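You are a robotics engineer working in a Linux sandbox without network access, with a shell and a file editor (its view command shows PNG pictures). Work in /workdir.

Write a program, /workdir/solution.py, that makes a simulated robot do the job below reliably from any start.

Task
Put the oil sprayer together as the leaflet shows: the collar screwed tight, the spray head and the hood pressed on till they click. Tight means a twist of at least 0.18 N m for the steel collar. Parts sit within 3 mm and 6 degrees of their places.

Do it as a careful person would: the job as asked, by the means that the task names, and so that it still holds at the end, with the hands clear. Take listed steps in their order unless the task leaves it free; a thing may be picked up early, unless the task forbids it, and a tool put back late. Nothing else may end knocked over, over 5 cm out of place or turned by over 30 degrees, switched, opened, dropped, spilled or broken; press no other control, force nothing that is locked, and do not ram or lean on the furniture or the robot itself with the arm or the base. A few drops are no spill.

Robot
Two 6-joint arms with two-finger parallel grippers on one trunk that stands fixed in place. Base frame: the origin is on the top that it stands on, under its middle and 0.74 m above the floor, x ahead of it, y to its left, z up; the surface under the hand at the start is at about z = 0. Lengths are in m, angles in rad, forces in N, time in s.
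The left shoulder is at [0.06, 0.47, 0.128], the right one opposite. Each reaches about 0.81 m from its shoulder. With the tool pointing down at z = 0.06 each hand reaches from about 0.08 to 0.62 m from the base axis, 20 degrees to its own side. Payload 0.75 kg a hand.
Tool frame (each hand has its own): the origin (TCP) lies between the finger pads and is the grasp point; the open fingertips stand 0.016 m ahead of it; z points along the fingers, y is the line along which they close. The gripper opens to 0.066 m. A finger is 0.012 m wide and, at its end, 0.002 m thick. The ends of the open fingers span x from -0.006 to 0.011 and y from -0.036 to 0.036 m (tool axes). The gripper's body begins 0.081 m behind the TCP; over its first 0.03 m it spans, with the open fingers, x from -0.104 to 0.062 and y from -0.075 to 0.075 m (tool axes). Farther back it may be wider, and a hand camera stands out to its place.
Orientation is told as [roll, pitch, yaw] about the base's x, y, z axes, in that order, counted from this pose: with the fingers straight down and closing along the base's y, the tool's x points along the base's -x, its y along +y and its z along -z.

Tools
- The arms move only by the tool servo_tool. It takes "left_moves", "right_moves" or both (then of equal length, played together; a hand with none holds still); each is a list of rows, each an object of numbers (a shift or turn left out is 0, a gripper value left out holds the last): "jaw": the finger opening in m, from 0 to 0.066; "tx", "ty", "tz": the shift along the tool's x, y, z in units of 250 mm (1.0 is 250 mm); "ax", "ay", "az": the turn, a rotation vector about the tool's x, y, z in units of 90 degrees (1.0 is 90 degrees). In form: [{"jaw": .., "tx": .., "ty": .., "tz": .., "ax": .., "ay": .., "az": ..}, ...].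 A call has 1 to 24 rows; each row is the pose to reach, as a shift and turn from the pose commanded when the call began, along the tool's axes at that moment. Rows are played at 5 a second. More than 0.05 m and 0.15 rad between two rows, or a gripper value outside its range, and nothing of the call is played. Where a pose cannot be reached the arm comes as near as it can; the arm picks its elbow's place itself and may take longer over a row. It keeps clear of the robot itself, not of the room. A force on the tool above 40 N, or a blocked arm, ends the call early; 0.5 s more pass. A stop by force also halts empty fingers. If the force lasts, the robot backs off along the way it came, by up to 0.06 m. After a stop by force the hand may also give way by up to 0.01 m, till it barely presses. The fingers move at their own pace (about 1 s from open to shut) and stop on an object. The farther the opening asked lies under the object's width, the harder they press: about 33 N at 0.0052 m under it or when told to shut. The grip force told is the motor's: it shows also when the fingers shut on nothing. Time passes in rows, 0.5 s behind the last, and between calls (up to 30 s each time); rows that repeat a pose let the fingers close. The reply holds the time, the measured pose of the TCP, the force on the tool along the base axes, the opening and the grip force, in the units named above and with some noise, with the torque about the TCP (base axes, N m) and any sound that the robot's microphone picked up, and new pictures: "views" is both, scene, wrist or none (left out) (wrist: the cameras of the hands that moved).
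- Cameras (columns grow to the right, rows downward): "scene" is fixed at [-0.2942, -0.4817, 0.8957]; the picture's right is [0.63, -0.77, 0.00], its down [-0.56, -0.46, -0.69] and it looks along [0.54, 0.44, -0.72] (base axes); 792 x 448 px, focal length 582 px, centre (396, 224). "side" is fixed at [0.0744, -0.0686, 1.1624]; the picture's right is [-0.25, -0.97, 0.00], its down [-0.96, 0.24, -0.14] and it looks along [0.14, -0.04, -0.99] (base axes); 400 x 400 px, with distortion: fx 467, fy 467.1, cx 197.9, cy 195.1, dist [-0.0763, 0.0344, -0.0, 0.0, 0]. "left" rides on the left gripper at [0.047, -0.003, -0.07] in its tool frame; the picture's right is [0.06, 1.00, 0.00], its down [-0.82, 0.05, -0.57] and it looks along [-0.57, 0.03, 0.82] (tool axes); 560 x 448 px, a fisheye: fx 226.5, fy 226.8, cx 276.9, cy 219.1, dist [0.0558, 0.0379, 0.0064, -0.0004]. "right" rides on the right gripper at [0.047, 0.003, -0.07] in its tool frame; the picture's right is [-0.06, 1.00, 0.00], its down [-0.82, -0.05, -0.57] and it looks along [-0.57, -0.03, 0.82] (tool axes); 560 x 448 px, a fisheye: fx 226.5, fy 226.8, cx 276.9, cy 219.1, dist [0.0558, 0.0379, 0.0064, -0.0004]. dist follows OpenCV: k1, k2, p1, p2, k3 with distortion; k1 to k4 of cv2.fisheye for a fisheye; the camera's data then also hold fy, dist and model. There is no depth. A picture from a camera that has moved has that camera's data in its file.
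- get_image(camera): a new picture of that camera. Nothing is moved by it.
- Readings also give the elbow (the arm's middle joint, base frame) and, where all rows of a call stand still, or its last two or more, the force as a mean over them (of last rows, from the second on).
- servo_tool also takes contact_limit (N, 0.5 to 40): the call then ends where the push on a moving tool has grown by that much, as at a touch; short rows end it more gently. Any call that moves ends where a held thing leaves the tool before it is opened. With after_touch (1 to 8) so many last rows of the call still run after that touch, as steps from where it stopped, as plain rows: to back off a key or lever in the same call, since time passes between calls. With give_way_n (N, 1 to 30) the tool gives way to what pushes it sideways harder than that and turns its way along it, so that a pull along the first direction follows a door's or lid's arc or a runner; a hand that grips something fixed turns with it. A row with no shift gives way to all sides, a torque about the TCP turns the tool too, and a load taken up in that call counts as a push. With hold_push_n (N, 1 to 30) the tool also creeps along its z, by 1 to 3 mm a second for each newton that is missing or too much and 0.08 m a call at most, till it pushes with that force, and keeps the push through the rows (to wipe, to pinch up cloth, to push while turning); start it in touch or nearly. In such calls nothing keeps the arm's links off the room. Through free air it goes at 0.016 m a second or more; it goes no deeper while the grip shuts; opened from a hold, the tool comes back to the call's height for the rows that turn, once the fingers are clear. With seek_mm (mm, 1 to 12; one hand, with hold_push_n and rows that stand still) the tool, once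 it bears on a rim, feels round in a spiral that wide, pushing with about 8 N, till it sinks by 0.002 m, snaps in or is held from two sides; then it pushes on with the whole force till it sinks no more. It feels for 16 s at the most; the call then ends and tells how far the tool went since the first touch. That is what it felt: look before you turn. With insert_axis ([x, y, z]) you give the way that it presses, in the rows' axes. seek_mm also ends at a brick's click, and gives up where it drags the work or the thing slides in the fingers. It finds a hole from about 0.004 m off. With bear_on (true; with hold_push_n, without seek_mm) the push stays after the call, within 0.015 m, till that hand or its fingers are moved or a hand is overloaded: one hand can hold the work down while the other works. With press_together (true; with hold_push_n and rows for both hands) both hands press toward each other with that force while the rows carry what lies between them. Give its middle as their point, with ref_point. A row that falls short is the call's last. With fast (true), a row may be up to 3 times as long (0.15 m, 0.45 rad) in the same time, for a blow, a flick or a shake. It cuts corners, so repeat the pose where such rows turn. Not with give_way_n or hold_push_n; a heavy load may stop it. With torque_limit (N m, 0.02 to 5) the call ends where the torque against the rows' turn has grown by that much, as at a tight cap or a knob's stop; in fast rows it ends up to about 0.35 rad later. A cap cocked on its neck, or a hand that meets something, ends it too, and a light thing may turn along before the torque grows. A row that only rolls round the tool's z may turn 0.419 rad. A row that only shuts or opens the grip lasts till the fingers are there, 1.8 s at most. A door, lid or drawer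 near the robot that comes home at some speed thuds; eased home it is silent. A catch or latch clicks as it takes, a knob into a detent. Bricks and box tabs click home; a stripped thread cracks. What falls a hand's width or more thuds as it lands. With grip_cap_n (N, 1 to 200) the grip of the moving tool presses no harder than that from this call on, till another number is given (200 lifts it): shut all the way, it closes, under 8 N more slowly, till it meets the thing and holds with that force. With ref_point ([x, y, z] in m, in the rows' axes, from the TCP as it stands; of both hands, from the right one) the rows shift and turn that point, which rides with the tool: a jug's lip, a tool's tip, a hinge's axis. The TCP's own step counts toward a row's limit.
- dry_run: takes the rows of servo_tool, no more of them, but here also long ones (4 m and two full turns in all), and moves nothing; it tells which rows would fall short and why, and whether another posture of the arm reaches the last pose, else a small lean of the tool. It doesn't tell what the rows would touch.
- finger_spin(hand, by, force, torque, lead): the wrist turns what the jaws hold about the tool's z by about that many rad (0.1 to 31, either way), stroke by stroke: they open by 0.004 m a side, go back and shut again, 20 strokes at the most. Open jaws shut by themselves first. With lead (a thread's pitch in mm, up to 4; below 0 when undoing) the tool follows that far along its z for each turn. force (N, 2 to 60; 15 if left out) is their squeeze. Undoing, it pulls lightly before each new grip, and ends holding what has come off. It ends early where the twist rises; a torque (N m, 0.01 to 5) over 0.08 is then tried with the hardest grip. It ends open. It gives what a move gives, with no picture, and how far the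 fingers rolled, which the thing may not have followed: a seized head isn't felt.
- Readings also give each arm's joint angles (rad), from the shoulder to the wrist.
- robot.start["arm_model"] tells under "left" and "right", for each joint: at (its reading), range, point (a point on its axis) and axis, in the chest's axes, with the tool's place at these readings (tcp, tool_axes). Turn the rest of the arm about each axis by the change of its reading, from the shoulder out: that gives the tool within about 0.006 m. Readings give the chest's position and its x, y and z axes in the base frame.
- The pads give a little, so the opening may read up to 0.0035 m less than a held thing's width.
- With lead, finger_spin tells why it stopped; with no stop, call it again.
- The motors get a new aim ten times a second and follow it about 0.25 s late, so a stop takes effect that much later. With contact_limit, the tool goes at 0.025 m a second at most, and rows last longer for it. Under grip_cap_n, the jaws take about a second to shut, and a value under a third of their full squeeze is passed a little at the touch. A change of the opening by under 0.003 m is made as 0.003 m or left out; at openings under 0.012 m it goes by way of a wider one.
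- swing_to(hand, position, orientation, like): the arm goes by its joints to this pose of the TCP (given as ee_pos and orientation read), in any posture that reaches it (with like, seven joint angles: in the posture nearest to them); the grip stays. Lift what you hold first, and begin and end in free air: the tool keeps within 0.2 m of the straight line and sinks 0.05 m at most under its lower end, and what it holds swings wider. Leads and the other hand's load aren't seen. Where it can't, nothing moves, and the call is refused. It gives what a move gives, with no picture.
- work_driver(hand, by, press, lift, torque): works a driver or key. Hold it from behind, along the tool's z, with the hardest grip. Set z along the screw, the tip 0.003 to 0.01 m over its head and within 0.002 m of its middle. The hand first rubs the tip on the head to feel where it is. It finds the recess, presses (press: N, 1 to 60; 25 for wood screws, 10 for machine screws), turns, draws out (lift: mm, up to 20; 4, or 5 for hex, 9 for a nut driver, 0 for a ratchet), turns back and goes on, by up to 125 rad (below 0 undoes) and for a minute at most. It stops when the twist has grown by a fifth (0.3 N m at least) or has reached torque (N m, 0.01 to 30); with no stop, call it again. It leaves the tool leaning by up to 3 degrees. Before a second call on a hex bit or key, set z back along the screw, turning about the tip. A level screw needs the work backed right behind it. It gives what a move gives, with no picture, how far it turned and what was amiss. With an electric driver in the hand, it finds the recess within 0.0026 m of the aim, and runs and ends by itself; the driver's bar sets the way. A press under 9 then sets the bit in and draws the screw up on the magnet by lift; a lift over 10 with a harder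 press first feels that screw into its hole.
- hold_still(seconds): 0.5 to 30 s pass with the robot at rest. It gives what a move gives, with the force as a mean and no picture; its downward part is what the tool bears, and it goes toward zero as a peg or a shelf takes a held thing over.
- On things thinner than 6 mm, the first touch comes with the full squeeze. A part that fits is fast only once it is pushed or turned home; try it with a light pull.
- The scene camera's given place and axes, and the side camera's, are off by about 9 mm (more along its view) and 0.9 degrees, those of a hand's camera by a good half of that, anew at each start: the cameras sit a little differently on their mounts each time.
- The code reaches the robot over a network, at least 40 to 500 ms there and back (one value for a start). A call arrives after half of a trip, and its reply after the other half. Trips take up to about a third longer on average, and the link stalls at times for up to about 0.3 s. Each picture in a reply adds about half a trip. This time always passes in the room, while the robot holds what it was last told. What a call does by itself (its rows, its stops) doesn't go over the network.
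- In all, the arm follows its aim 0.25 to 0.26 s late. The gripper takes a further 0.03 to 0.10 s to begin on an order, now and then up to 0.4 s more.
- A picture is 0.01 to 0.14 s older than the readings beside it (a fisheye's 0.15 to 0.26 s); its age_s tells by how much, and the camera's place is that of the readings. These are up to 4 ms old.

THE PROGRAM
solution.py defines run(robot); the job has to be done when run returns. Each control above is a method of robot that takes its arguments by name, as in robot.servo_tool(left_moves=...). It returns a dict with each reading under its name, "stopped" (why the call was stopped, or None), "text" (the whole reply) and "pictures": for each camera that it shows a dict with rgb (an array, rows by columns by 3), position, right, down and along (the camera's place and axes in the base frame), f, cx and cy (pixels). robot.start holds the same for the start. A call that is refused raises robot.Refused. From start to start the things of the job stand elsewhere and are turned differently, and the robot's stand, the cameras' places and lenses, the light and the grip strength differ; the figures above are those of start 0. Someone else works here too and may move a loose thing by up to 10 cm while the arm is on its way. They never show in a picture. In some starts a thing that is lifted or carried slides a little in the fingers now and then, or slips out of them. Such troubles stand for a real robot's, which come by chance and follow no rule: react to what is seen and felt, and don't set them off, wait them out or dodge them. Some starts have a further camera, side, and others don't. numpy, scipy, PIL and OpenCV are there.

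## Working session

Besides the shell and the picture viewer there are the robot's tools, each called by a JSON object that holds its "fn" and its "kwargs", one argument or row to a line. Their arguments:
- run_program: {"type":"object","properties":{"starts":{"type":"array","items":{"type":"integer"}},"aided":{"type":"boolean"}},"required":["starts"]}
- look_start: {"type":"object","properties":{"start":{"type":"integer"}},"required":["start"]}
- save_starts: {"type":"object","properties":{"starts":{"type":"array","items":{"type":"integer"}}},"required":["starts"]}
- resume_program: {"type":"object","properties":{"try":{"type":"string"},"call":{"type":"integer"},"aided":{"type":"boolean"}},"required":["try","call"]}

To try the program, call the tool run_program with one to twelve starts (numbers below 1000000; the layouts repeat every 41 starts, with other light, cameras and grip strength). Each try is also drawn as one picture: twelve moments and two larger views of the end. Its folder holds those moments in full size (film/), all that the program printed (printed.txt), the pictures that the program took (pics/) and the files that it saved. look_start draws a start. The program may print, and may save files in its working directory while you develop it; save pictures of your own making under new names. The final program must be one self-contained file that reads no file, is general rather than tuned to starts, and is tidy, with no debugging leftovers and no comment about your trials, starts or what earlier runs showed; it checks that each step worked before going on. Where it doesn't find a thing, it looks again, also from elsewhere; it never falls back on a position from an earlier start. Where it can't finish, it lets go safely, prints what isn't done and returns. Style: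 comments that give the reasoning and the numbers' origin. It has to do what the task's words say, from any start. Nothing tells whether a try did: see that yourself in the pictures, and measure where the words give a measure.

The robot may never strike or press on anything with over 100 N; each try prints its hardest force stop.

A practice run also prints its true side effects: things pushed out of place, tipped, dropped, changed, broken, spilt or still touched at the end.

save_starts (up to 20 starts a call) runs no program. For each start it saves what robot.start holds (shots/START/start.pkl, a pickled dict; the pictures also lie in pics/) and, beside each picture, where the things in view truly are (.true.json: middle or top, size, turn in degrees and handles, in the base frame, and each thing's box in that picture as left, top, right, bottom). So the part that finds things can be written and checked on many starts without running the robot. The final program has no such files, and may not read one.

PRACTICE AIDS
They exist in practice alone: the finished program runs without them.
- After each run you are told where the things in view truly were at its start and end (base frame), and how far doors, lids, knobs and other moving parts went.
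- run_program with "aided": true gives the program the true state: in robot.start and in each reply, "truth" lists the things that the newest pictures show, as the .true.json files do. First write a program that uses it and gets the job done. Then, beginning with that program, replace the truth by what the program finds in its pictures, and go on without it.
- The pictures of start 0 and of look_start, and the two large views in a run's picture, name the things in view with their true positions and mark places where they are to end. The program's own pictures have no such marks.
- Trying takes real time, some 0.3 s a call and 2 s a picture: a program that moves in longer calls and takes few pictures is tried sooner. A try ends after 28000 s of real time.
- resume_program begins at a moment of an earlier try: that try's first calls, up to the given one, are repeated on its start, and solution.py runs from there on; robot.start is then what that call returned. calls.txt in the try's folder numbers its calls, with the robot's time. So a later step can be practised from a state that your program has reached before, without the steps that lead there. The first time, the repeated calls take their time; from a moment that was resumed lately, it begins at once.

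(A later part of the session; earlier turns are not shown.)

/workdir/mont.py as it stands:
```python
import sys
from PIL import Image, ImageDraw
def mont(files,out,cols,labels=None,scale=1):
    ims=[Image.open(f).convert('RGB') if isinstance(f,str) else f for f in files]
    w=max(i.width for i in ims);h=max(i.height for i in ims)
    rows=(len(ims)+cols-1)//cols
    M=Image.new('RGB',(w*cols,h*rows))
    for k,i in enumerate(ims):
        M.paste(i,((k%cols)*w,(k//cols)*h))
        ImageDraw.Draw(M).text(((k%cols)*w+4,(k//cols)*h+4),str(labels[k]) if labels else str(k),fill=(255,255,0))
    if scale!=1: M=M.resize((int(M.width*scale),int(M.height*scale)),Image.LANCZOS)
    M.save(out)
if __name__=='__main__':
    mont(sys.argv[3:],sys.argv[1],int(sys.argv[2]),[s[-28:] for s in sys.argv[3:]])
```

```bash
cd /workdir && ls && cat build.py && cat src/00_head.py src/10_arm.py
```

```text
build.py
dev
lay.py
mont.py
pics
runs
shots
solution.py
src
start0
v.png
v2.png
"""python3 build.py [tail.py]: concatenates src/ (and a dev tail) into solution.py"""
import glob,sys
t=''.join(open(f).read() for f in sorted(glob.glob('/workdir/src/*.py')))
open('/workdir/dev/prog.py','w').write(t)
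for a in sys.argv[1:]: t+='\n'+open(a).read()
open('/workdir/solution.py','w').write(t.rstrip('\n')+'\n')
compile(t,'s','exec')
"""Puts the oil sprayer together: filter tube, pump, collar, spray head, hood."""
import cv2
import numpy as np
from scipy.spatial.transform import Rotation

UP = np.array([0.0, 0.0, 1.0])


class Trouble(Exception):
    """A step did not work out."""


# ---------------------------------------------------------------- small maths

def unit(v):
    return v / (np.linalg.norm(v, axis=-1, keepdims=True) + 1e-12)


def norm(v):
    return np.linalg.norm(v, axis=-1)


def turn(vector):
    """Rotation matrix of a rotation vector."""
    return cv2.Rodrigues(np.asarray(vector, float))[0]


def turn_of(matrix):
    return Rotation.from_matrix(matrix).as_rotvec()


def rx(a):
    c, s = np.cos(a), np.sin(a)
    return np.array([[1, 0, 0], [0, c, -s], [0, s, c]])


def ry(a):
    c, s = np.cos(a), np.sin(a)
    return np.array([[c, 0, s], [0, 1, 0], [-s, 0, c]])


def rz(a):
    c, s = np.cos(a), np.sin(a)
    return np.array([[c, -s, 0], [s, c, 0], [0, 0, 1]])


def cross(a, b):
    return np.stack([a[..., 1] * b[..., 2] - a[..., 2] * b[..., 1],
                     a[..., 2] * b[..., 0] - a[..., 0] * b[..., 2],
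                     a[..., 0] * b[..., 1] - a[..., 1] * b[..., 0]], -1)


def dot(a, b):
    return (a * b).sum(-1)


def upright(yaw=0.0):
    """Tool axes with the fingers straight down; at yaw 0 the camera looks ahead."""
    return rz(yaw) @ np.diag([-1.0, 1.0, -1.0])


# ---------------------------------------------------------------- the arms

# Link lengths as robot.start["arm_model"] gives them: the elbow's set-off, upper arm,
# forearm, wrist to TCP. The three wrist axes meet in a point.
SET_OFF, UPPER_ARM, FOREARM, HAND = 0.0596, 0.3, 0.3, 0.1995
REAL_JOINTS = [0, 1, 3, 4, 5, 6]      # the readings' third joint is a dummy
OPEN = 0.066


class Arm:
    """One arm: what its motors read, where it truly is, and how to get it somewhere."""

    def __init__(self, rig, name):
        self.rig, self.name = rig, name
        self.side = 1 if name == "left" else -1
        model = rig.reply["arm_model"][name]
        self.shoulder = np.add(model["point"][1], rig.reply["chest position"]).round(3)
        # The left arm's roll joints count the other way round.
        self.sign = np.array([-1, 1, 1, -1, 1, -1]) if name == "left" else np.ones(6)
        self.limit = np.abs(np.array(model["range"])[REAL_JOINTS]) * [-1, 1]
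        self.limit[2, 0] *= -1
        # Found by calibrate(): six joint offsets, the camera's shift and turn on its
        # mount, and the give of shoulder, elbow and wrist per N m.
        self.errors = np.zeros(15)
        self.mount = None
        self.q = np.array(rig.reply[name + "_joint angles"])[REAL_JOINTS] * self.sign
        self.read()
        self.aim = self.q.copy()      # the joint angles last commanded
        self.load = None

    # -- kinematics

    def chain(self, q):
        """Shoulder, elbow and wrist, the joint axes, and the TCP's place and axes."""
        r0 = rz(q[0])
        r1 = r0 @ ry(q[1])
        r2 = r1 @ ry(q[2] - np.pi / 2)
        r3 = r2 @ rx(q[3])
        r4 = r3 @ ry(q[4])
        elbow = self.shoulder + r1 @ [SET_OFF, 0, UPPER_ARM]
        wrist = elbow + FOREARM * r2[:, 0]
        axes = np.array([UP, r0[:, 1], r0[:, 1], r2[:, 0], r3[:, 1], r4[:, 0]])
        return elbow, wrist, axes, wrist + HAND * r4[:, 0], r4 @ rx(q[5]) @ ry(np.pi / 2)

    def inverse(self, place, axes, like):
        """Joint angles of a pose, with the wrist nearest to `like`; None beyond reach."""
        w = place - HAND * axes[:, 2] - self.shoulder
        out, far, bone = np.hypot(w[0], w[1]), norm(w), np.hypot(SET_OFF, UPPER_ARM)
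        cosine = (far ** 2 + bone ** 2 - FOREARM ** 2) / (2 * far * bone)
        if cosine > 1:
            return None
        rise = np.arctan2(w[2], out) + np.arccos(cosine)
        q0, q1 = np.arctan2(w[1], w[0]), np.arctan2(UPPER_ARM, SET_OFF) - rise
        dip = -np.arctan2(w[2] - bone * np.sin(rise), out - bone * np.cos(rise))
        m = (rz(q0) @ ry(dip)).T @ axes @ ry(-np.pi / 2)
        both = [np.array([q0, q1, dip - q1 + np.pi / 2, np.arctan2(s * m[1, 0], -s * m[2, 0]),
                          s * np.arccos(np.clip(m[0, 0], -1, 1)),
                          np.arctan2(s * m[0, 1], s * m[0, 2])]) for s in (1, -1)]
        return min(both, key=lambda q: np.abs(q - like)[3:5].sum())

    def weight_torque(self, q):
        """The arm's weight on its joints (N m), from rough link masses."""
        elbow, wrist, axes, place, _ = self.chain(q)
        origins = np.array([self.shoulder, self.shoulder, elbow, wrist, wrist, wrist])
        torque = np.zeros(6)
        for n, mass, centre in ((2, 0.8, (self.shoulder + elbow) / 2), (3, 0.75, (elbow + wrist) / 2),
                                (6, 0.9, 0.58 * wrist + 0.42 * place)):
            torque[:n] += dot(cross(centre - origins[:n], -9.81 * mass * UP), axes[:n])
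        return torque

    def slip(self, torque, errors=None):
        """True joint angles less the read ones."""
        e = self.errors if errors is None else errors
        return e[:6] + np.array([0, e[12], e[13], 0, e[14], 0]) * torque

    def pose(self, q=None):
        """The TCP's true place and axes at these readings."""
        q = self.q if q is None else q
        return self.chain(q + self.slip(self.weight_torque(q)))[3:]

    def solve(self, place, axes, like=None, margin=0.04):
        """The readings at which the TCP truly has this pose; None if there are none."""
        q = self.inverse(place, axes, self.q if like is None else like)
        if q is None:
            return None
        q = q - self.slip(self.weight_torque(q))
        inside = (q > self.limit[:, 0] + margin) & (q < self.limit[:, 1] - margin)
        return q if inside.all() else None

    # -- readings

    def read(self):
        reply, name = self.rig.reply, self.name
        axes = Rotation.from_euler("xyz", reply[name + "_orientation"]).as_matrix() @ upright()
        self.as_read = np.array(reply[name + "_ee_pos"]), axes
        self.q = self.exact(*self.as_read, np.array(reply[name + "_joint angles"])[REAL_JOINTS] * self.sign)
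        self.gap = reply[name + "_finger_gap"]
        self.force = np.array(reply[name + "_force"])

    def exact(self, place, axes, q):
        """Sharpens joint readings (1 mrad steps) by the TCP's pose (0.1 mm steps)."""
        elbow, wrist, joint_axes, now, now_axes = self.chain(q)
        origins = np.array([self.shoulder, self.shoulder, elbow, wrist, wrist, wrist])
        rows = np.vstack([cross(joint_axes, now - origins).T, 0.2 * joint_axes.T, 0.05 * np.eye(6)])
        miss = np.r_[place - now, 0.2 * turn_of(axes @ now_axes.T), np.zeros(6)]
        return q + np.linalg.lstsq(rows, miss, rcond=None)[0]

    # -- moving

    def play(self, q):
        """How far each joint rests behind its command, from friction (rad). The
        shoulder's grows with its load."""
        return np.array([0.002, 0.003 + 0.0028 * self.weight_torque(q)[1], 0.007, 0.002, 0.004, 0.002])

    def rows(self, aims, jaw=None):
        """servo_tool rows for commanded joint angles."""
        start, start_axes = self.chain(self.aim)[3:]
        rows = []
        for aim in aims:
            place, axes = self.chain(aim)[3:]
            step = np.r_[start_axes.T @ (place - start) / 0.25, turn_of(start_axes.T @ axes) / (np.pi / 2)]
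            rows.append(dict(zip(("tx", "ty", "tz", "ax", "ay", "az"), step.tolist())))
            if jaw is not None:
                rows[-1]["jaw"] = float(jaw)
        return rows

    def follow(self, path, jaw=None, rest=0, **options):
        """Takes the joints through the readings in `path`. Each command leads its joint
        by the joint's play, so that a joint that turns round does not stand idle."""
        path = list(path) + [path[-1]] * rest
        for first in range(0, len(path), 24):
            before, at, aim, aims = self.q, self.q, self.aim, []
            way = np.zeros(6)
            for q in path[first:first + 24]:
                moves = np.abs(q - at) > 0.0012
                way = np.where(moves, np.sign(q - at), way)
                aim = np.where(way != 0, q + way * self.play(q), aim)
                at = np.where(moves, q, at)
                aims.append(aim)
            reply = self.rig.call("servo_tool", **{self.name + "_moves": self.rows(aims, jaw)}, **options)
            # The command is not reported and drifts; a joint that has moved tells where it is.
            went = (np.abs(self.q - before) > 0.003) & (way != 0) & (not reply["stopped"])
            play = self.play(self.q)
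            told = np.where(went, self.q + way * play, np.clip(aim, self.q - play, self.q + play))
            self.aim = told if reply["stopped"] else aim + 0.8 * (told - aim)
            if reply["stopped"]:
                break
        return reply

    def line_path(self, place, axes, step=0.03, start=None):
        """Readings along a straight line to a true pose; None where the arm cannot follow."""
        q = self.q if start is None else start
        here, here_axes = self.pose(q)
        swing = turn_of(axes @ here_axes.T)
        count = int(max(norm(place - here) / step, norm(swing) / 0.1)) + 1
        path = []
        for share in np.arange(1, count + 1) / count:
            last, q = q, self.solve(here + share * (place - here), turn(share * swing) @ here_axes, q)
            if q is None or np.abs(q - last).max() > 0.35:
                return None
            path.append(q)
        return path

    def joint_path(self, goal, start=None):
        """Readings along a straight line in joint angles, within a row's limits."""
        start = self.q if start is None else start
        poses = [self.chain(start + share * (goal - start))[3:] for share in np.linspace(0, 1, 9)]
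        pace = max(max(norm(b[0] - a[0]) / 0.028, norm(turn_of(a[1].T @ b[1])) / 0.11)
                   for a, b in zip(poses, poses[1:]))
        count = int(8 * pace) + 1
        return [start + (goal - start) * k / count for k in range(1, count + 1)]

    def line(self, place, axes, step=0.03, **options):
        path = self.line_path(place, axes, step)
        if path is None:
            raise Trouble(f"the {self.name} arm cannot follow the line")
        return self.follow(path, **options)

    def miss(self, place, axes, point=np.zeros(3)):
        """How far a point that rides with the tool is from where this pose would put it."""
        now, now_axes = self.pose()
        return place + axes @ point - now - now_axes @ point

    def settle(self, place, axes, point=np.zeros(3), within=0.0007, tries=6):
        """Corrects until the readings agree with the pose; each move scatters by 0.5 mm."""
        for _ in range(tries):
            if norm(self.miss(place, axes, point)) < within and norm(turn_of(axes @ self.pose()[1].T)) < 0.015:
                break
            self.line(place, axes, rest=1)

    def jaws(self, gap, **options):
        still = dict(tx=0.0, jaw=float(gap))
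        return self.rig.call("servo_tool", **{self.name + "_moves": [still] * 3}, **options)

    def look(self):
        """A picture from this hand. It is up to 0.26 s old, so the arm must have been at rest."""
        return View(self, self.rig.call("get_image", camera=self.name)["pictures"][self.name])


class Rig:
    """The robot, with its last reply."""

    def __init__(self, robot):
        self.robot, self.reply = robot, robot.start
        self.arms = [Arm(self, "left"), Arm(self, "right")]

    def call(self, tool, **arguments):
        reply = getattr(self.robot, tool)(**arguments)
        if "left_ee_pos" in reply:
            self.reply = reply
            for arm in self.arms:
                arm.read()
        return reply

    def other(self, arm):
        return self.arms[arm is self.arms[0]]
```

```bash
cd /workdir && cat src/20_view.py dev/rec.py dev/t_survey.py dev/t1.py
```

```text
# ---------------------------------------------------------------- the hand cameras

class View:
    """A hand camera's picture, with the arm's readings at that moment."""

    def __init__(self, arm, picture):
        self.arm, self.rgb, self.gap, self.q = arm, picture["rgb"], arm.gap, arm.q
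        self.focal = np.array([picture["f"], picture.get("fy", picture["f"])])
        self.middle = np.array([picture["cx"], picture["cy"]])
        self.dist = picture["dist"]
        self.torque = arm.weight_torque(self.q)
        place, axes = arm.as_read
        given = np.array([picture["right"], picture["down"], picture["along"]]).T
        self.given_mount = axes.T @ (picture["position"] - place), axes.T @ given
        if arm.mount is not None:
            self.locate()

    def locate(self, errors=None):
        """Sets the true pose of tool and camera from the arm's calibration."""
        arm = self.arm
        e = arm.errors if errors is None else errors
        self.tcp, self.tool = arm.chain(self.q + arm.slip(self.torque, e))[3:]
        self.centre = self.tcp + self.tool @ (arm.mount[0] + e[6:9])
        self.axes = self.tool @ turn(e[9:12]) @ arm.mount[1]

    def bend(self, angle):
        """The fisheye's radius in focal lengths for a ray this far off its axis."""
        k, a2 = self.dist, angle * angle
        return angle * (1 + a2 * (k[0] + a2 * (k[1] + a2 * (k[2] + a2 * k[3]))))

    def project(self, points):
        local = (points - self.centre) @ self.axes
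        out = np.hypot(local[..., 0], local[..., 1]) + 1e-12
        scale = self.bend(np.minimum(np.arctan2(out, local[..., 2]), 1.6)) / out
        return self.middle + self.focal * local[..., :2] * scale[..., None]

    def rays(self, pixels):
        """Unit rays in the camera's own axes."""
        flat = (pixels - self.middle) / self.focal
        angles = np.linspace(0, 1.6, 400)
        angle = np.interp(norm(flat), self.bend(angles), angles)[..., None]
        return np.concatenate([unit(flat) * np.sin(angle), np.cos(angle)], -1)


# The spread to expect of Arm.errors: joints 2 to 3 degrees, the camera's mount 4 mm and
# half a degree (the maker's figures), and a give of a few mrad per N m.
ERROR_SPREAD = np.array([0.04] * 6 + [0.004] * 3 + [0.007] * 3 + [0.001, 0.002, 0.004])


def matches(views):
    """SIFT matches between all pairs of views: view numbers, rays and a weight."""
    sift = cv2.SIFT_create(1500, contrastThreshold=0.01, enable_precise_upscale=True)
    found = []
    for view in views:
        grey = cv2.cvtColor(view.rgb, cv2.COLOR_RGB2GRAY)
        points, codes = sift.detectAndCompute(grey, (cv2.blur(grey, (9, 9)) > 60).astype(np.uint8))
        pixels = np.array([p.pt for p in points])
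        found.append((pixels, view.rays(pixels), np.sqrt(codes / codes.sum(1, keepdims=True)),
                      np.array([p.size for p in points])))
    pairs = []
    for i, (pixels, rays, codes, sizes) in enumerate(found):
        for j, (pixels_j, rays_j, codes_j, sizes_j) in enumerate(found[:i]):
            if norm(views[i].tcp - views[j].tcp) + norm(views[i].centre - views[j].centre) < 0.04:
                continue
            alike = codes @ codes_j.T
            each, best = np.arange(len(codes)), alike.argmax(1)
            top, mutual = alike[each, best], alike.argmax(0)[best] == each
            alike[each, best] = 0
            # Lowe's ratio test; what stays put in the picture is a finger.
            good = mutual & (1 - top < 0.5 * (1 - alike.max(1))) & (norm(pixels - pixels_j[best]) > 12)
            weight = 1 / np.sqrt(1 + (sizes ** 2 + sizes_j[best] ** 2) / 64)
            pairs.append((np.full(good.sum(), i), np.full(good.sum(), j), rays[good], rays_j[best[good]], weight[good]))
    return [np.concatenate(column) for column in zip(*pairs)]


def calibrate(arms, views):
    """Finds both arms' errors: those with which matched rays meet. Returns the matched points."""
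    for arm in arms:
        shifts, turns = zip(*[view.given_mount for view in views if view.arm is arm])
        arm.mount = np.mean(shifts, 0), Rotation.from_matrix(turns).mean().as_matrix()
    for view in views:
        view.locate()
    first, second, rays_1, rays_2, weight = matches(views)

    def lines(x):
        for view in views:
            view.locate(x.reshape(2, -1)[arms.index(view.arm)] * ERROR_SPREAD)
        centres, axes = np.array([v.centre for v in views]), np.array([v.axes for v in views])
        return (centres[first], np.einsum("nij,nj->ni", axes[first], rays_1),
                centres[second], np.einsum("nij,nj->ni", axes[second], rays_2))

    def misses(x):
        """By how many pixels each pair of rays fails to meet."""
        c1, r1, c2, r2 = lines(x)
        n1, n2 = cross(c1 - c2, r1), cross(c1 - c2, r2)
        return views[0].focal[0] * weight * dot(n1, r2) / np.sqrt(dot(n1, n1) + dot(n2, n2) + 1e-6)

    x = np.zeros(2 * len(ERROR_SPREAD))
    for scale in (24, 16, 8, 4, 2, 1, 1):      # pixels: 6 degrees are 24
        miss = misses(x)
        slope = np.array([(misses(x + 1e-3 * e) - miss) / 1e-3 for e in np.eye(len(x))])
        step = np.zeros(len(x))
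        for _ in range(8):
            trust = 1 / (1 + ((miss + step @ slope) / scale) ** 2) ** 2 / scale ** 2
            step = -np.linalg.solve((slope * trust) @ slope.T + np.eye(len(x)), (slope * trust) @ miss + x)
        x = x + step
    for arm, errors in zip(arms, x.reshape(2, -1)):
        arm.errors = errors * ERROR_SPREAD
    good = np.abs(misses(x)) < 1.5
    c1, r1, c2, r2 = (part[good] for part in lines(x))
    across = cross(r1, r2)
    depth = dot(cross(c2 - c1, r2), across) / dot(across, across)
    return (c1 + depth[:, None] * r1)[(depth > 0.05) & (norm(across) > 0.15)], good.mean()

import pickle, traceback, sys, time
np.set_printoptions(precision=4,suppress=True,linewidth=200)
class Rec:
    def __init__(s,robot): s.robot=robot; s.start=robot.start; s.Refused=robot.Refused; s.log=[('start',{},robot.start)]; s.f=open('out.txt','w'); s.t=time.time()
    def __getattr__(s,n):
        def f(**k):
            r=getattr(s.robot,n)(**k); s.log.append((n,k,r))
            extra=r['text'].split('chest axes')[-1].split('\n')[1:] if 'chest axes' in r['text'] else []
            if r.get('stopped') or extra or 'sound' in r: say('   #%d %s stopped=%s %s %s'%(len(s.log)-1,n,r.get('stopped'),extra,r.get('sound','')))
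            return r
        return f
    def save(s): pickle.dump(s.log,open('log.pkl','wb')); say('real time',round(time.time()-s.t))
REC=None
def say(*a): print(*a,file=REC.f if REC else sys.stdout,flush=True)
def recorded(fn):
    def run(robot):
        global REC
        REC=Rec(robot)
        try: fn(REC)
        except Exception: say(traceback.format_exc()); print('EXC',traceback.format_exc()[-300:])
        finally: REC.save()
    return run
# x, y (own side +), z, yaw (toward the middle +), lean about tool y, lean about tool x
SURVEY=[(0.22,0.30,0.24,0.0,0.0,0.0),(0.27,0.17,0.21,-0.1,0.1,0.3),(0.27,0.03,0.21,0.1,0.0,-0.1),(0.20,0.04,0.24,1.3,-0.2,0.0),
        (0.19,0.12,0.21,2.7,0.0,0.0),(0.25,0.18,0.21,3.3,-0.1,0.3),(0.20,0.28,0.21,2.2,0.3,0.0),(0.17,0.2,0.29,0.9,-0.3,-0.45),(0.24,0.3,0.21,0.9,0.5,0.0)]
def survey_pose(arm,x,y,z,yaw,a,b):
    return np.array([x,y*arm.side,z]), upright(-arm.side*yaw)@ry(-a)@rx(b*arm.side)
def park(arm):
    q=np.array([-arm.side*0.35,-0.55,1.95,0,1.74,0]); arm.follow(arm.joint_path(q))
def survey(rig):
    views=[]
    for arm in rig.arms: park(arm)
    for arm in rig.arms:
        for s in SURVEY:
            q=arm.solve(*survey_pose(arm,*s),like=np.array([0,0,0,0,1.5,0]))
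            if q is None: say('skip',s); continue
            arm.follow(arm.joint_path(q),rest=2); views.append(arm.look())
        park(arm)
    pts,good=calibrate(rig.arms,views)
    say(len(pts),good,*[np.round(a.errors*1000,1) for a in rig.arms])
    return views,pts
@recorded
def run(robot):
    rig=Rig(robot); views,pts=survey(rig)
    say(robot.log[-3][2].keys(), [r[2].keys() for r in robot.log if r[0]=='get_image'][0])
```

{"fn": "run_program", "kwargs": {
  "starts": [15,9,10]
}}

```text
start 15: the program ran to its end; ended at 86 s after 40 calls; force stops 0; side effects: none; picture: runs/007_start15/film.png
truly, at the start (base frame, m): glass sprayer bottle middle [0.27, -0.039, 0.068], turned 105.0 degrees; steel filter tube middle [0.417, 0.132, 0.059], turned 121.0 degrees; white spray pump middle [0.375, 0.226, 0.023], turned 24.0 degrees; steel collar middle [0.398, -0.019, 0.027], turned 49.0 degrees; green spray head middle [0.13, -0.107, 0.01], turned -2.0 degrees; pale green hood middle [0.295, -0.131, 0.032], turned -167.0 degrees; drying block middle [0.308, 0.165, 0.032], turned -90.0 degrees; small maple board middle [0.308, 0.0, 0.006], turned -90.0 degrees; oil sprayer leaflet middle [0.565, 0.027, 0.133], turned -91.0 degrees
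truly, at the end (base frame, m): glass sprayer bottle middle [0.27, -0.039, 0.068], turned 105.0 degrees; steel filter tube middle [0.417, 0.132, 0.059], turned 121.0 degrees; white spray pump middle [0.375, 0.226, 0.023], turned 24.0 degrees; steel collar middle [0.398, -0.019, 0.027], turned 49.0 degrees; green spray head middle [0.13, -0.107, 0.01], turned -2.0 degrees; pale green hood middle [0.295, -0.131, 0.032], turned -167.0 degrees; drying block middle [0.308, 0.165, 0.032], turned -90.0 degrees

start 9: the program ran to its end; ended at 66 s after 40 calls; force stops 0; side effects: none; picture: runs/007_start9/film.png
truly, at the start (base frame, m): glass sprayer bottle middle [0.168, -0.061, 0.068], turned 33.0 degrees; steel filter tube middle [0.299, -0.159, 0.059], turned -22.0 degrees; white spray pump middle [0.28, 0.239, 0.023], turned 150.0 degrees; steel collar middle [0.328, -0.096, 0.027], turned 167.0 degrees; green spray head middle [0.049, -0.116, 0.01], turned 75.0 degrees; pale green hood middle [0.227, 0.019, 0.032], turned -128.0 degrees; oil sprayer leaflet middle [0.477, -0.05, 0.133], turned -88.0 degrees; drying block middle [0.208, 0.165, 0.032], turned -90.0 degrees; small maple board middle [0.208, 0.0, 0.006], turned -90.0 degrees
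truly, at the end (base frame, m): glass sprayer bottle middle [0.168, -0.061, 0.068], turned 33.0 degrees; steel filter tube middle [0.299, -0.159, 0.059], turned -22.0 degrees; white spray pump middle [0.28, 0.239, 0.023], turned 150.0 degrees; steel collar middle [0.328, -0.096, 0.027], turned 167.0 degrees; green spray head middle [0.049, -0.116, 0.01], turned 75.0 degrees; pale green hood middle [0.227, 0.019, 0.032], turned -128.0 degrees; drying block middle [0.208, 0.165, 0.032], turned -90.0 degrees

start 10: the program ran to its end; ended at 76 s after 40 calls; force stops 0; side effects: none; picture: runs/007_start10/film.png
truly, at the start (base frame, m): glass sprayer bottle middle [0.164, -0.158, 0.068], turned 107.0 degrees; steel filter tube middle [0.237, -0.111, 0.059], turned 103.0 degrees; white spray pump middle [0.209, 0.206, 0.076], turned -90.0 degrees; steel collar middle [0.303, 0.091, 0.027], turned -162.0 degrees; green spray head middle [0.104, -0.053, 0.022], turned 142.0 degrees; pale green hood middle [0.25, -0.229, 0.032], turned -12.0 degrees; oil sprayer leaflet middle [0.473, 0.027, 0.133], turned -90.0 degrees; drying block middle [0.208, 0.165, 0.032], turned -90.0 degrees; small maple board middle [0.208, 0.0, 0.006], turned -90.0 degrees
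truly, at the end (base frame, m): glass sprayer bottle middle [0.164, -0.158, 0.068], turned 107.0 degrees; steel filter tube middle [0.237, -0.111, 0.059], turned 103.0 degrees; white spray pump middle [0.209, 0.206, 0.076], turned -90.0 degrees; steel collar middle [0.303, 0.091, 0.027], turned -162.0 degrees; green spray head middle [0.104, -0.053, 0.022], turned 142.0 degrees; pale green hood middle [0.25, -0.229, 0.032], turned -12.0 degrees; drying block middle [0.208, 0.165, 0.032], turned -90.0 degrees
```

```bash
cd /workdir && for s in 15 9 10; do cat runs/007_start$s/out.txt; done; ls runs/007_start15/pics | head -30; python3 mont.py v.png 4 $(ls runs/007_start15/pics/*left.png runs/007_start15/pics/*right.png | tail -20)
```

```text
2201 0.7086533538146441 [ 12.3 -10.2   7.3 -35.6  10.8 -12.5  -1.3  -1.3  -1.5   3.3  -1.1  -0.2   0.5  -0.7   0.2] [-14.5  -4.4   1.7  60.7   6.1 -36.9  -1.1  -1.4  -2.6  -1.8  -4.2  -0.9   0.1  -0.9  -1.3]
dict_keys(['stopped', 'text', 'time_s', 'left_ee_pos', 'left_orientation', 'left_force', 'left_mean force', 'left_wrist_torque', 'left_finger_gap', 'left_grasp_force', 'left_joint angles', 'left_elbow', 'right_ee_pos', 'right_orientation', 'right_force', 'right_mean force', 'right_wrist_torque', 'right_finger_gap', 'right_grasp_force', 'right_joint angles', 'right_elbow', "right joints allow a turn about the tool's z of", 'chest position', 'chest axes', 'pictures']) dict_keys(['stopped', 'text', 'taken', 'pictures'])
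real time 89
1594 0.6155534650360615 [-10.5   4.4  -1.4  17.1  -2.8 -28.3   9.   -1.  -12.1  -8.4   6.8  -0.8  -0.   -0.4   0.7] [ 13.5   3.   -5.1 -62.3  16.5  44.2  -0.3  -4.3  -5.   -0.   -0.1   2.   -0.5   1.4   5. ]
dict_keys(['stopped', 'text', 'time_s', 'left_ee_pos', 'left_orientation', 'left_force', 'left_mean force', 'left_wrist_torque', 'left_finger_gap', 'left_grasp_force', 'left_joint angles', 'left_elbow', 'right_ee_pos', 'right_orientation', 'right_force', 'right_mean force', 'right_wrist_torque', 'right_finger_gap', 'right_grasp_force', 'right_joint angles', 'right_elbow', "right joints allow a turn about the tool's z of", 'chest position', 'chest axes', 'pictures']) dict_keys(['stopped', 'text', 'taken', 'pictures'])
real time 75
1625 0.626487163431434 [ -4.4   7.9   4.7  12.6  22.  -63.6  -2.3   3.4   2.4  -4.5  -5.3  -2.4  -0.1  -0.6  -0.1] [ 1.6 13.7 -8.  -6.3 33.8 69.1  0.5  2.8  6.1 -2.6  0.1  1.7 -0.1  0.2 -0.8]
dict_keys(['stopped', 'text', 'time_s', 'left_ee_pos', 'left_orientation', 'left_force', 'left_mean force', 'left_wrist_torque', 'left_finger_gap', 'left_grasp_force', 'left_joint angles', 'left_elbow', 'right_ee_pos', 'right_orientation', 'right_force', 'right_mean force', 'right_wrist_torque', 'right_finger_gap', 'right_grasp_force', 'right_joint angles', 'right_elbow', "right joints allow a turn about the tool's z of", 'chest position', 'chest axes', 'pictures']) dict_keys(['stopped', 'text', 'taken', 'pictures'])
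real time 83
000_left.json
000_left.png
000_right.json
000_right.png
000_scene.json
000_scene.png
000_side.json
000_side.png
005_left.json
005_left.png
008_left.json
008_left.png
010_left.json
010_left.png
013_left.json
013_left.png
015_left.json
015_left.png
018_left.json
018_left.png
021_left.json
021_left.png
024_left.json
024_left.png
026_left.json
026_left.png
030_right.json
030_right.png
033_right.json
033_right.png
```

View /workdir/v.png

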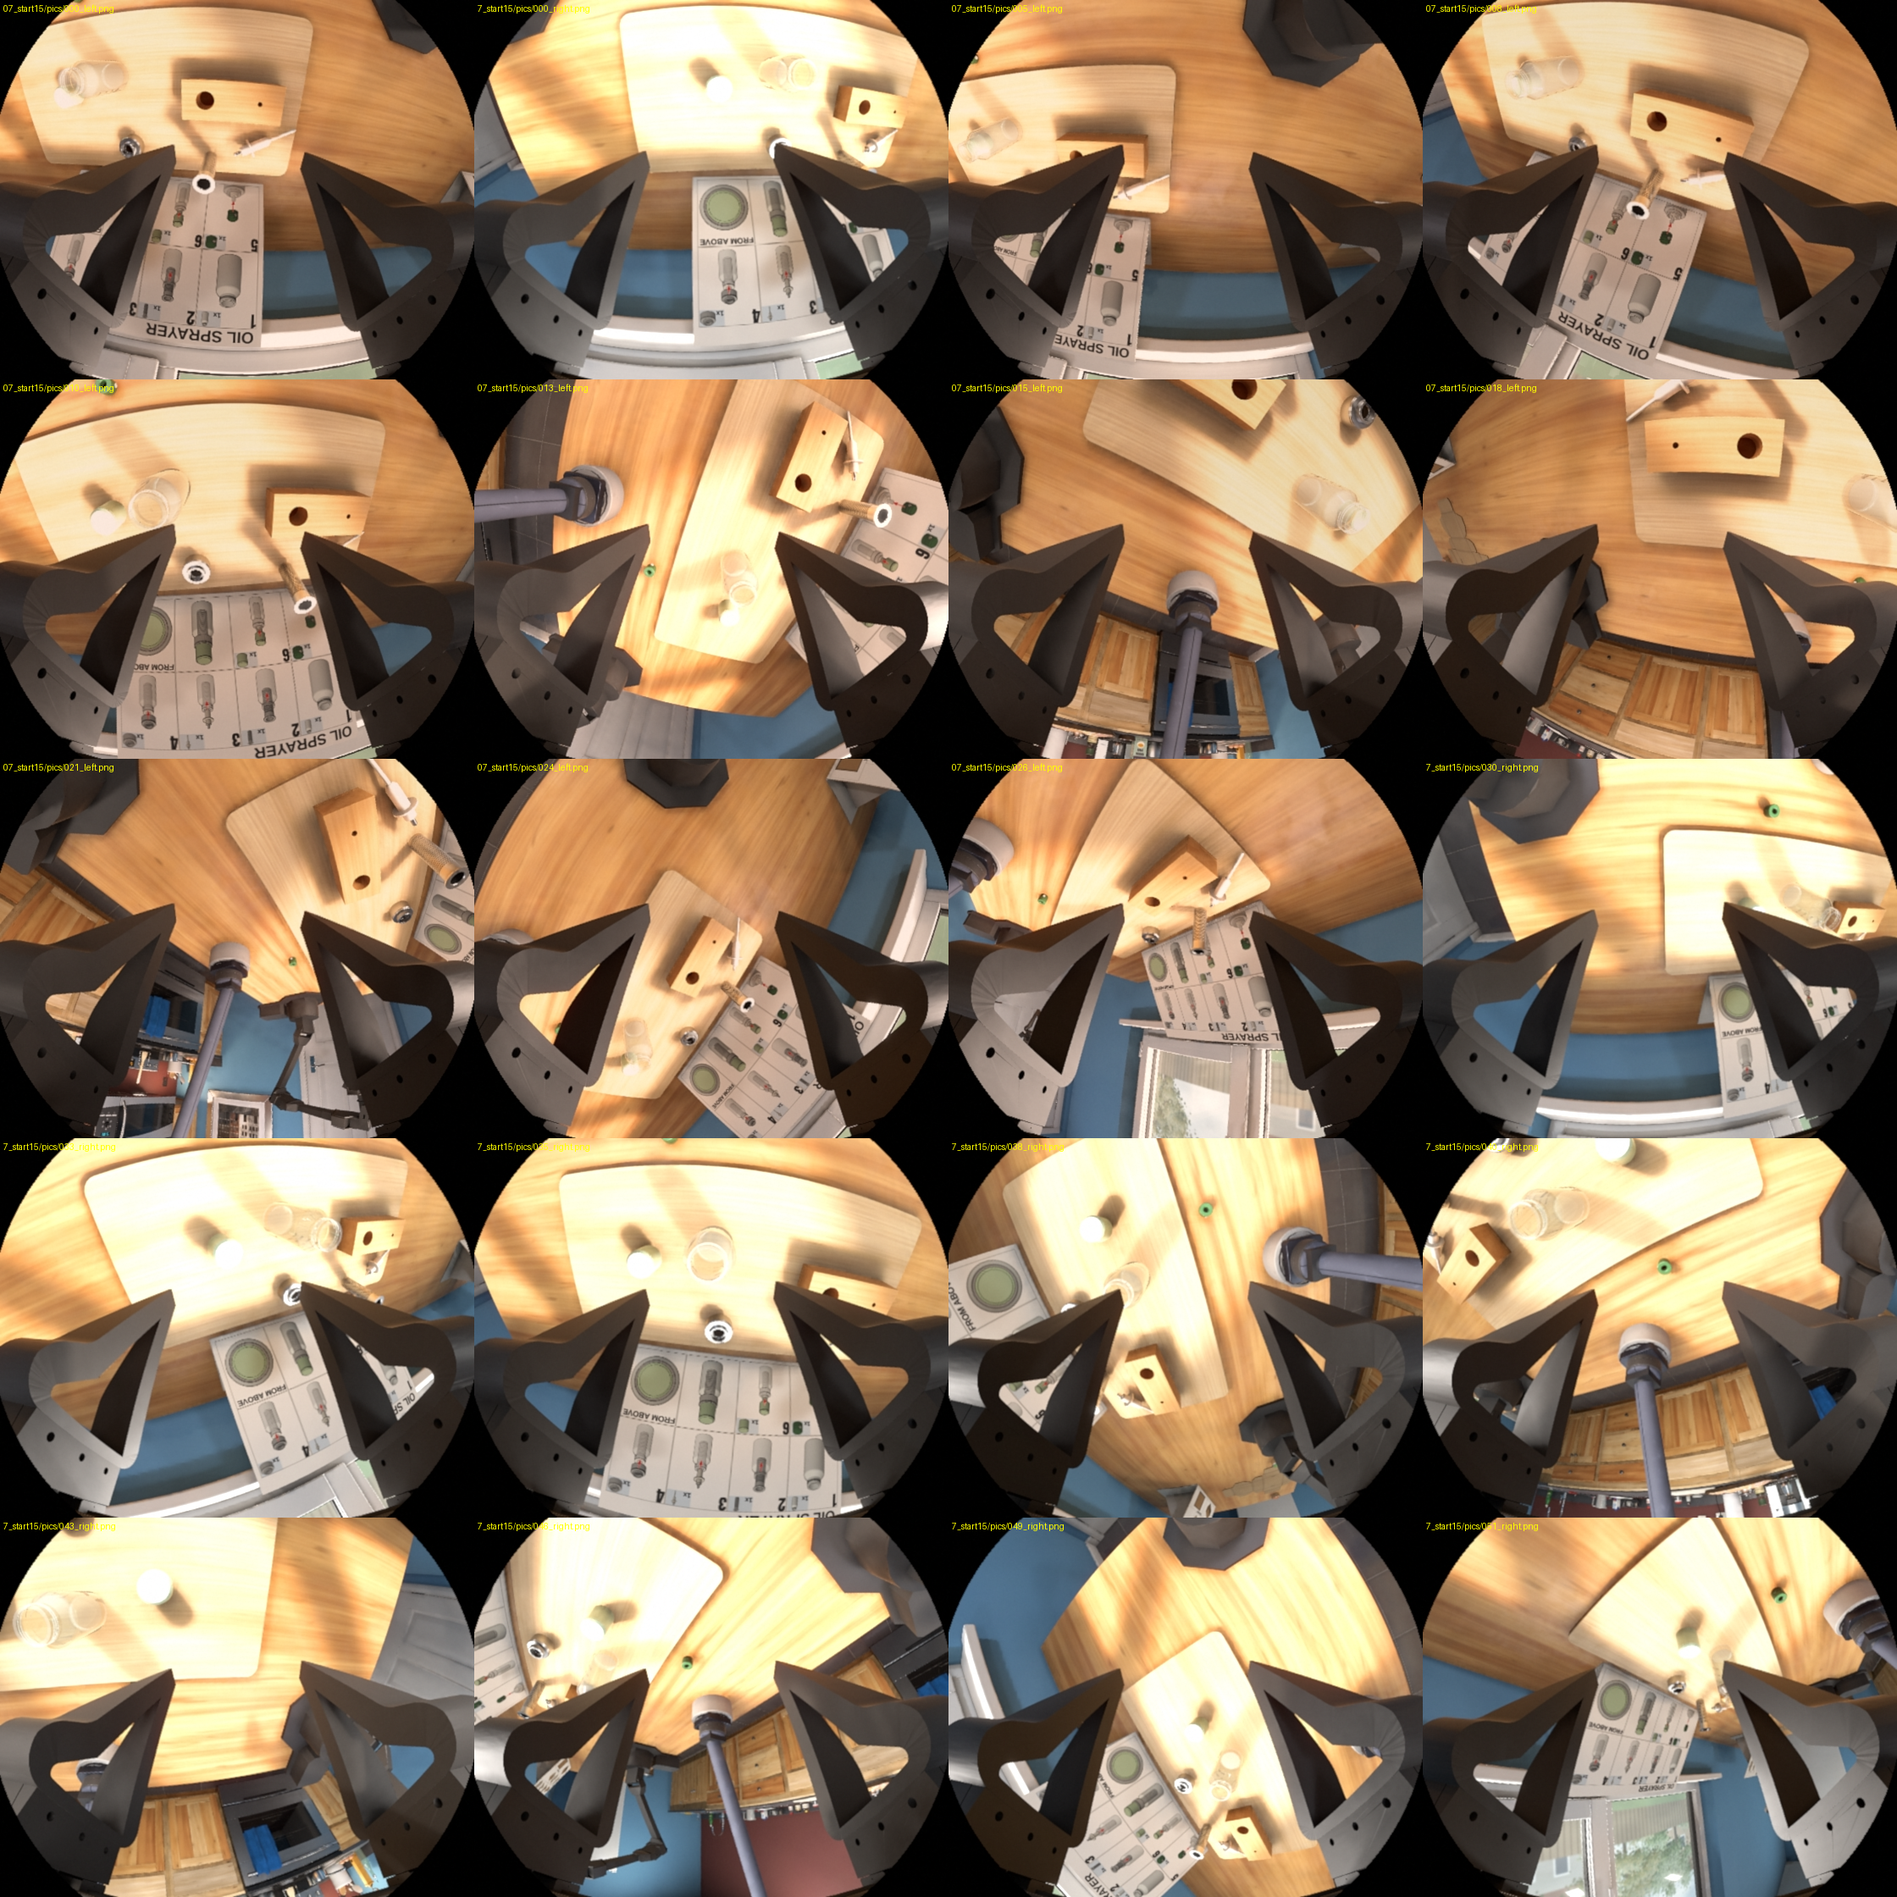

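```bash
cd /workdir && cat runs/007_start15/calls.txt | head -20; ls runs/007_start15 shots/15 shots/15/pics; cat shots/15/pics/000_scene.true.json | head -50; cat dev/plot.py | head -40; cat mont.py
```

```text
1 3.0 s servo_tool
2 6.3 s servo_tool
3 8.7 s servo_tool
4 9.2 s get_image
5 12.1 s servo_tool
6 12.6 s get_image
7 15.6 s servo_tool
8 16.1 s get_image
9 20.1 s servo_tool
10 20.6 s get_image
11 24.8 s servo_tool
12 25.4 s get_image
13 28.5 s servo_tool
14 29.0 s get_image
15 33.0 s servo_tool
16 33.5 s get_image
17 38.6 s servo_tool
18 39.1 s get_image
19 42.7 s servo_tool
20 43.2 s get_image
runs/007_start15:
calls.txt
film
film.png
log.pkl
out.txt
pics
printed.txt
solution.py

shots/15:
pics
start.pkl

shots/15/pics:
000_left.json
000_left.png
000_left.true.json
000_right.json
000_right.png
000_right.true.json
000_scene.json
000_scene.png
000_scene.true.json
000_side.json
000_side.png
000_side.true.json
{"time_s": 0.0, "things": [{"name": "glass sprayer bottle", "centre": [0.27, -0.039, 0.068], "size": [0.052, 0.052, 0.112], "yaw": 105.0, "tilt": 0, "foot_top_z": [0.012, 0.124], "box": [418, 234, 455, 308]}, {"name": "steel filter tube", "centre": [0.417, 0.132, 0.059], "size": [0.033, 0.033, 0.094], "yaw": 121.0, "tilt": 0, "foot_top_z": [0.012, 0.106], "box": [398, 155, 418, 208]}, {"name": "white spray pump", "centre": [0.375, 0.226, 0.023], "size": [0.032, 0.032, 0.117], "yaw": 24.0, "tilt": 81, "foot_top_z": [-0.005, 0.051], "box": [322, 180, 384, 198]}, {"name": "steel collar", "centre": [0.398, -0.019, 0.027], "size": [0.044, 0.044, 0.029], "yaw": 49.0, "tilt": 0, "foot_top_z": [0.012, 0.041], "box": [458, 227, 485, 255]}, {"name": "green spray head", "centre": [0.13, -0.107, 0.01], "size": [0.021, 0.021, 0.019], "yaw": -2.0, "tilt": 180, "foot_top_z":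 [0.0, 0.019], "box": [405, 371, 421, 392]}, {"name": "pale green hood", "centre": [0.295, -0.131, 0.032], "size": [0.038, 0.038, 0.04], "yaw": -167.0, "tilt": 0, "foot_top_z": [0.012, 0.053], "box": [482, 289, 511, 326]}, {"name": "drying block", "centre": [0.308, 0.165, 0.032], "size": [0.15, 0.06, 0.04], "yaw": -90.0, "tilt": 0, "foot_top_z": [0.012, 0.052], "box": [307, 183, 397, 255]}, {"name": "small maple board", "centre": [0.308, 0.0, 0.006], "size": [0.56, 0.28, 0.012], "yaw": -90.0, "tilt": 0, "foot_top_z": [0.0, 0.012], "box": [250, 167, 629, 435]}, {"name": "oil sprayer leaflet", "centre": [0.565, 0.027, 0.133], "size": [0.42, 0.193, 0.265], "yaw": -91.0, "tilt": 0, "foot_top_z": [0.0, 0.265], "box": [382, 16, 636, 273]}]}import numpy as np, cv2
def plot(series,w=300,h=220,title='',xl=None,yl=None):
    im=np.full((h,w,3),255,'u1')
    X=np.concatenate([np.asarray(s[0],float) for s in series]);Y=np.concatenate([np.asarray(s[1],float) for s in series])
    x0,x1=xl or (X.min(),X.max()+1e-9);y0,y1=yl or (Y.min(),Y.max()+1e-9)
    cols=[(0,0,255),(0,150,0),(255,0,0),(0,160,220),(200,0,200),(0,0,0),(150,150,0)]
    f=lambda x,y:(int(30+(x-x0)/(x1-x0)*(w-40)),int(h-20-(y-y0)/(y1-y0)*(h-40)))
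    if y0<0<y1: cv2.line(im,f(x0,0),f(x1,0),(200,200,200))
    for k,s in enumerate(series):
        P=[f(*z) for z in zip(s[0],s[1])]
        for p in P: cv2.circle(im,p,2,cols[k%7],-1)
        if len(s)<3:
            for a,b in zip(P,P[1:]): cv2.line(im,a,b,cols[k%7])
    for t,p in((f'{y1:.3g}',(0,20)),(f'{y0:.3g}',(0,h-20)),(f'{x0:.3g}',(30,h-5)),(f'{x1:.3g}',(w-45,h-5)),(title,(60,12))): cv2.putText(im,t,p,0,0.38,(0,0,0))
    return im
def grid(ims,cols):
    ims=list(ims)
    while len(ims)%cols: ims.append(np.zeros_like(ims[0]))
    return np.vstack([np.hstack(ims[i:i+cols]) for i in range(0,len(ims),cols)])
import sys
from PIL import Image, ImageDraw
def mont(files,out,cols,labels=None,scale=1):
    ims=[Image.open(f).convert('RGB') if isinstance(f,str) else f for f in files]
    w=max(i.width for i in ims);h=max(i.height for i in ims)
    rows=(len(ims)+cols-1)//cols
    M=Image.new('RGB',(w*cols,h*rows))
    for k,i in enumerate(ims):
        M.paste(i,((k%cols)*w,(k//cols)*h))
        ImageDraw.Draw(M).text(((k%cols)*w+4,(k//cols)*h+4),str(labels[k]) if labels else str(k),fill=(255,255,0))
    if scale!=1: M=M.resize((int(M.width*scale),int(M.height*scale)),Image.LANCZOS)
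    M.save(out)
if __name__=='__main__':
    mont(sys.argv[3:],sys.argv[1],int(sys.argv[2]),[s[-28:] for s in sys.argv[3:]])
```

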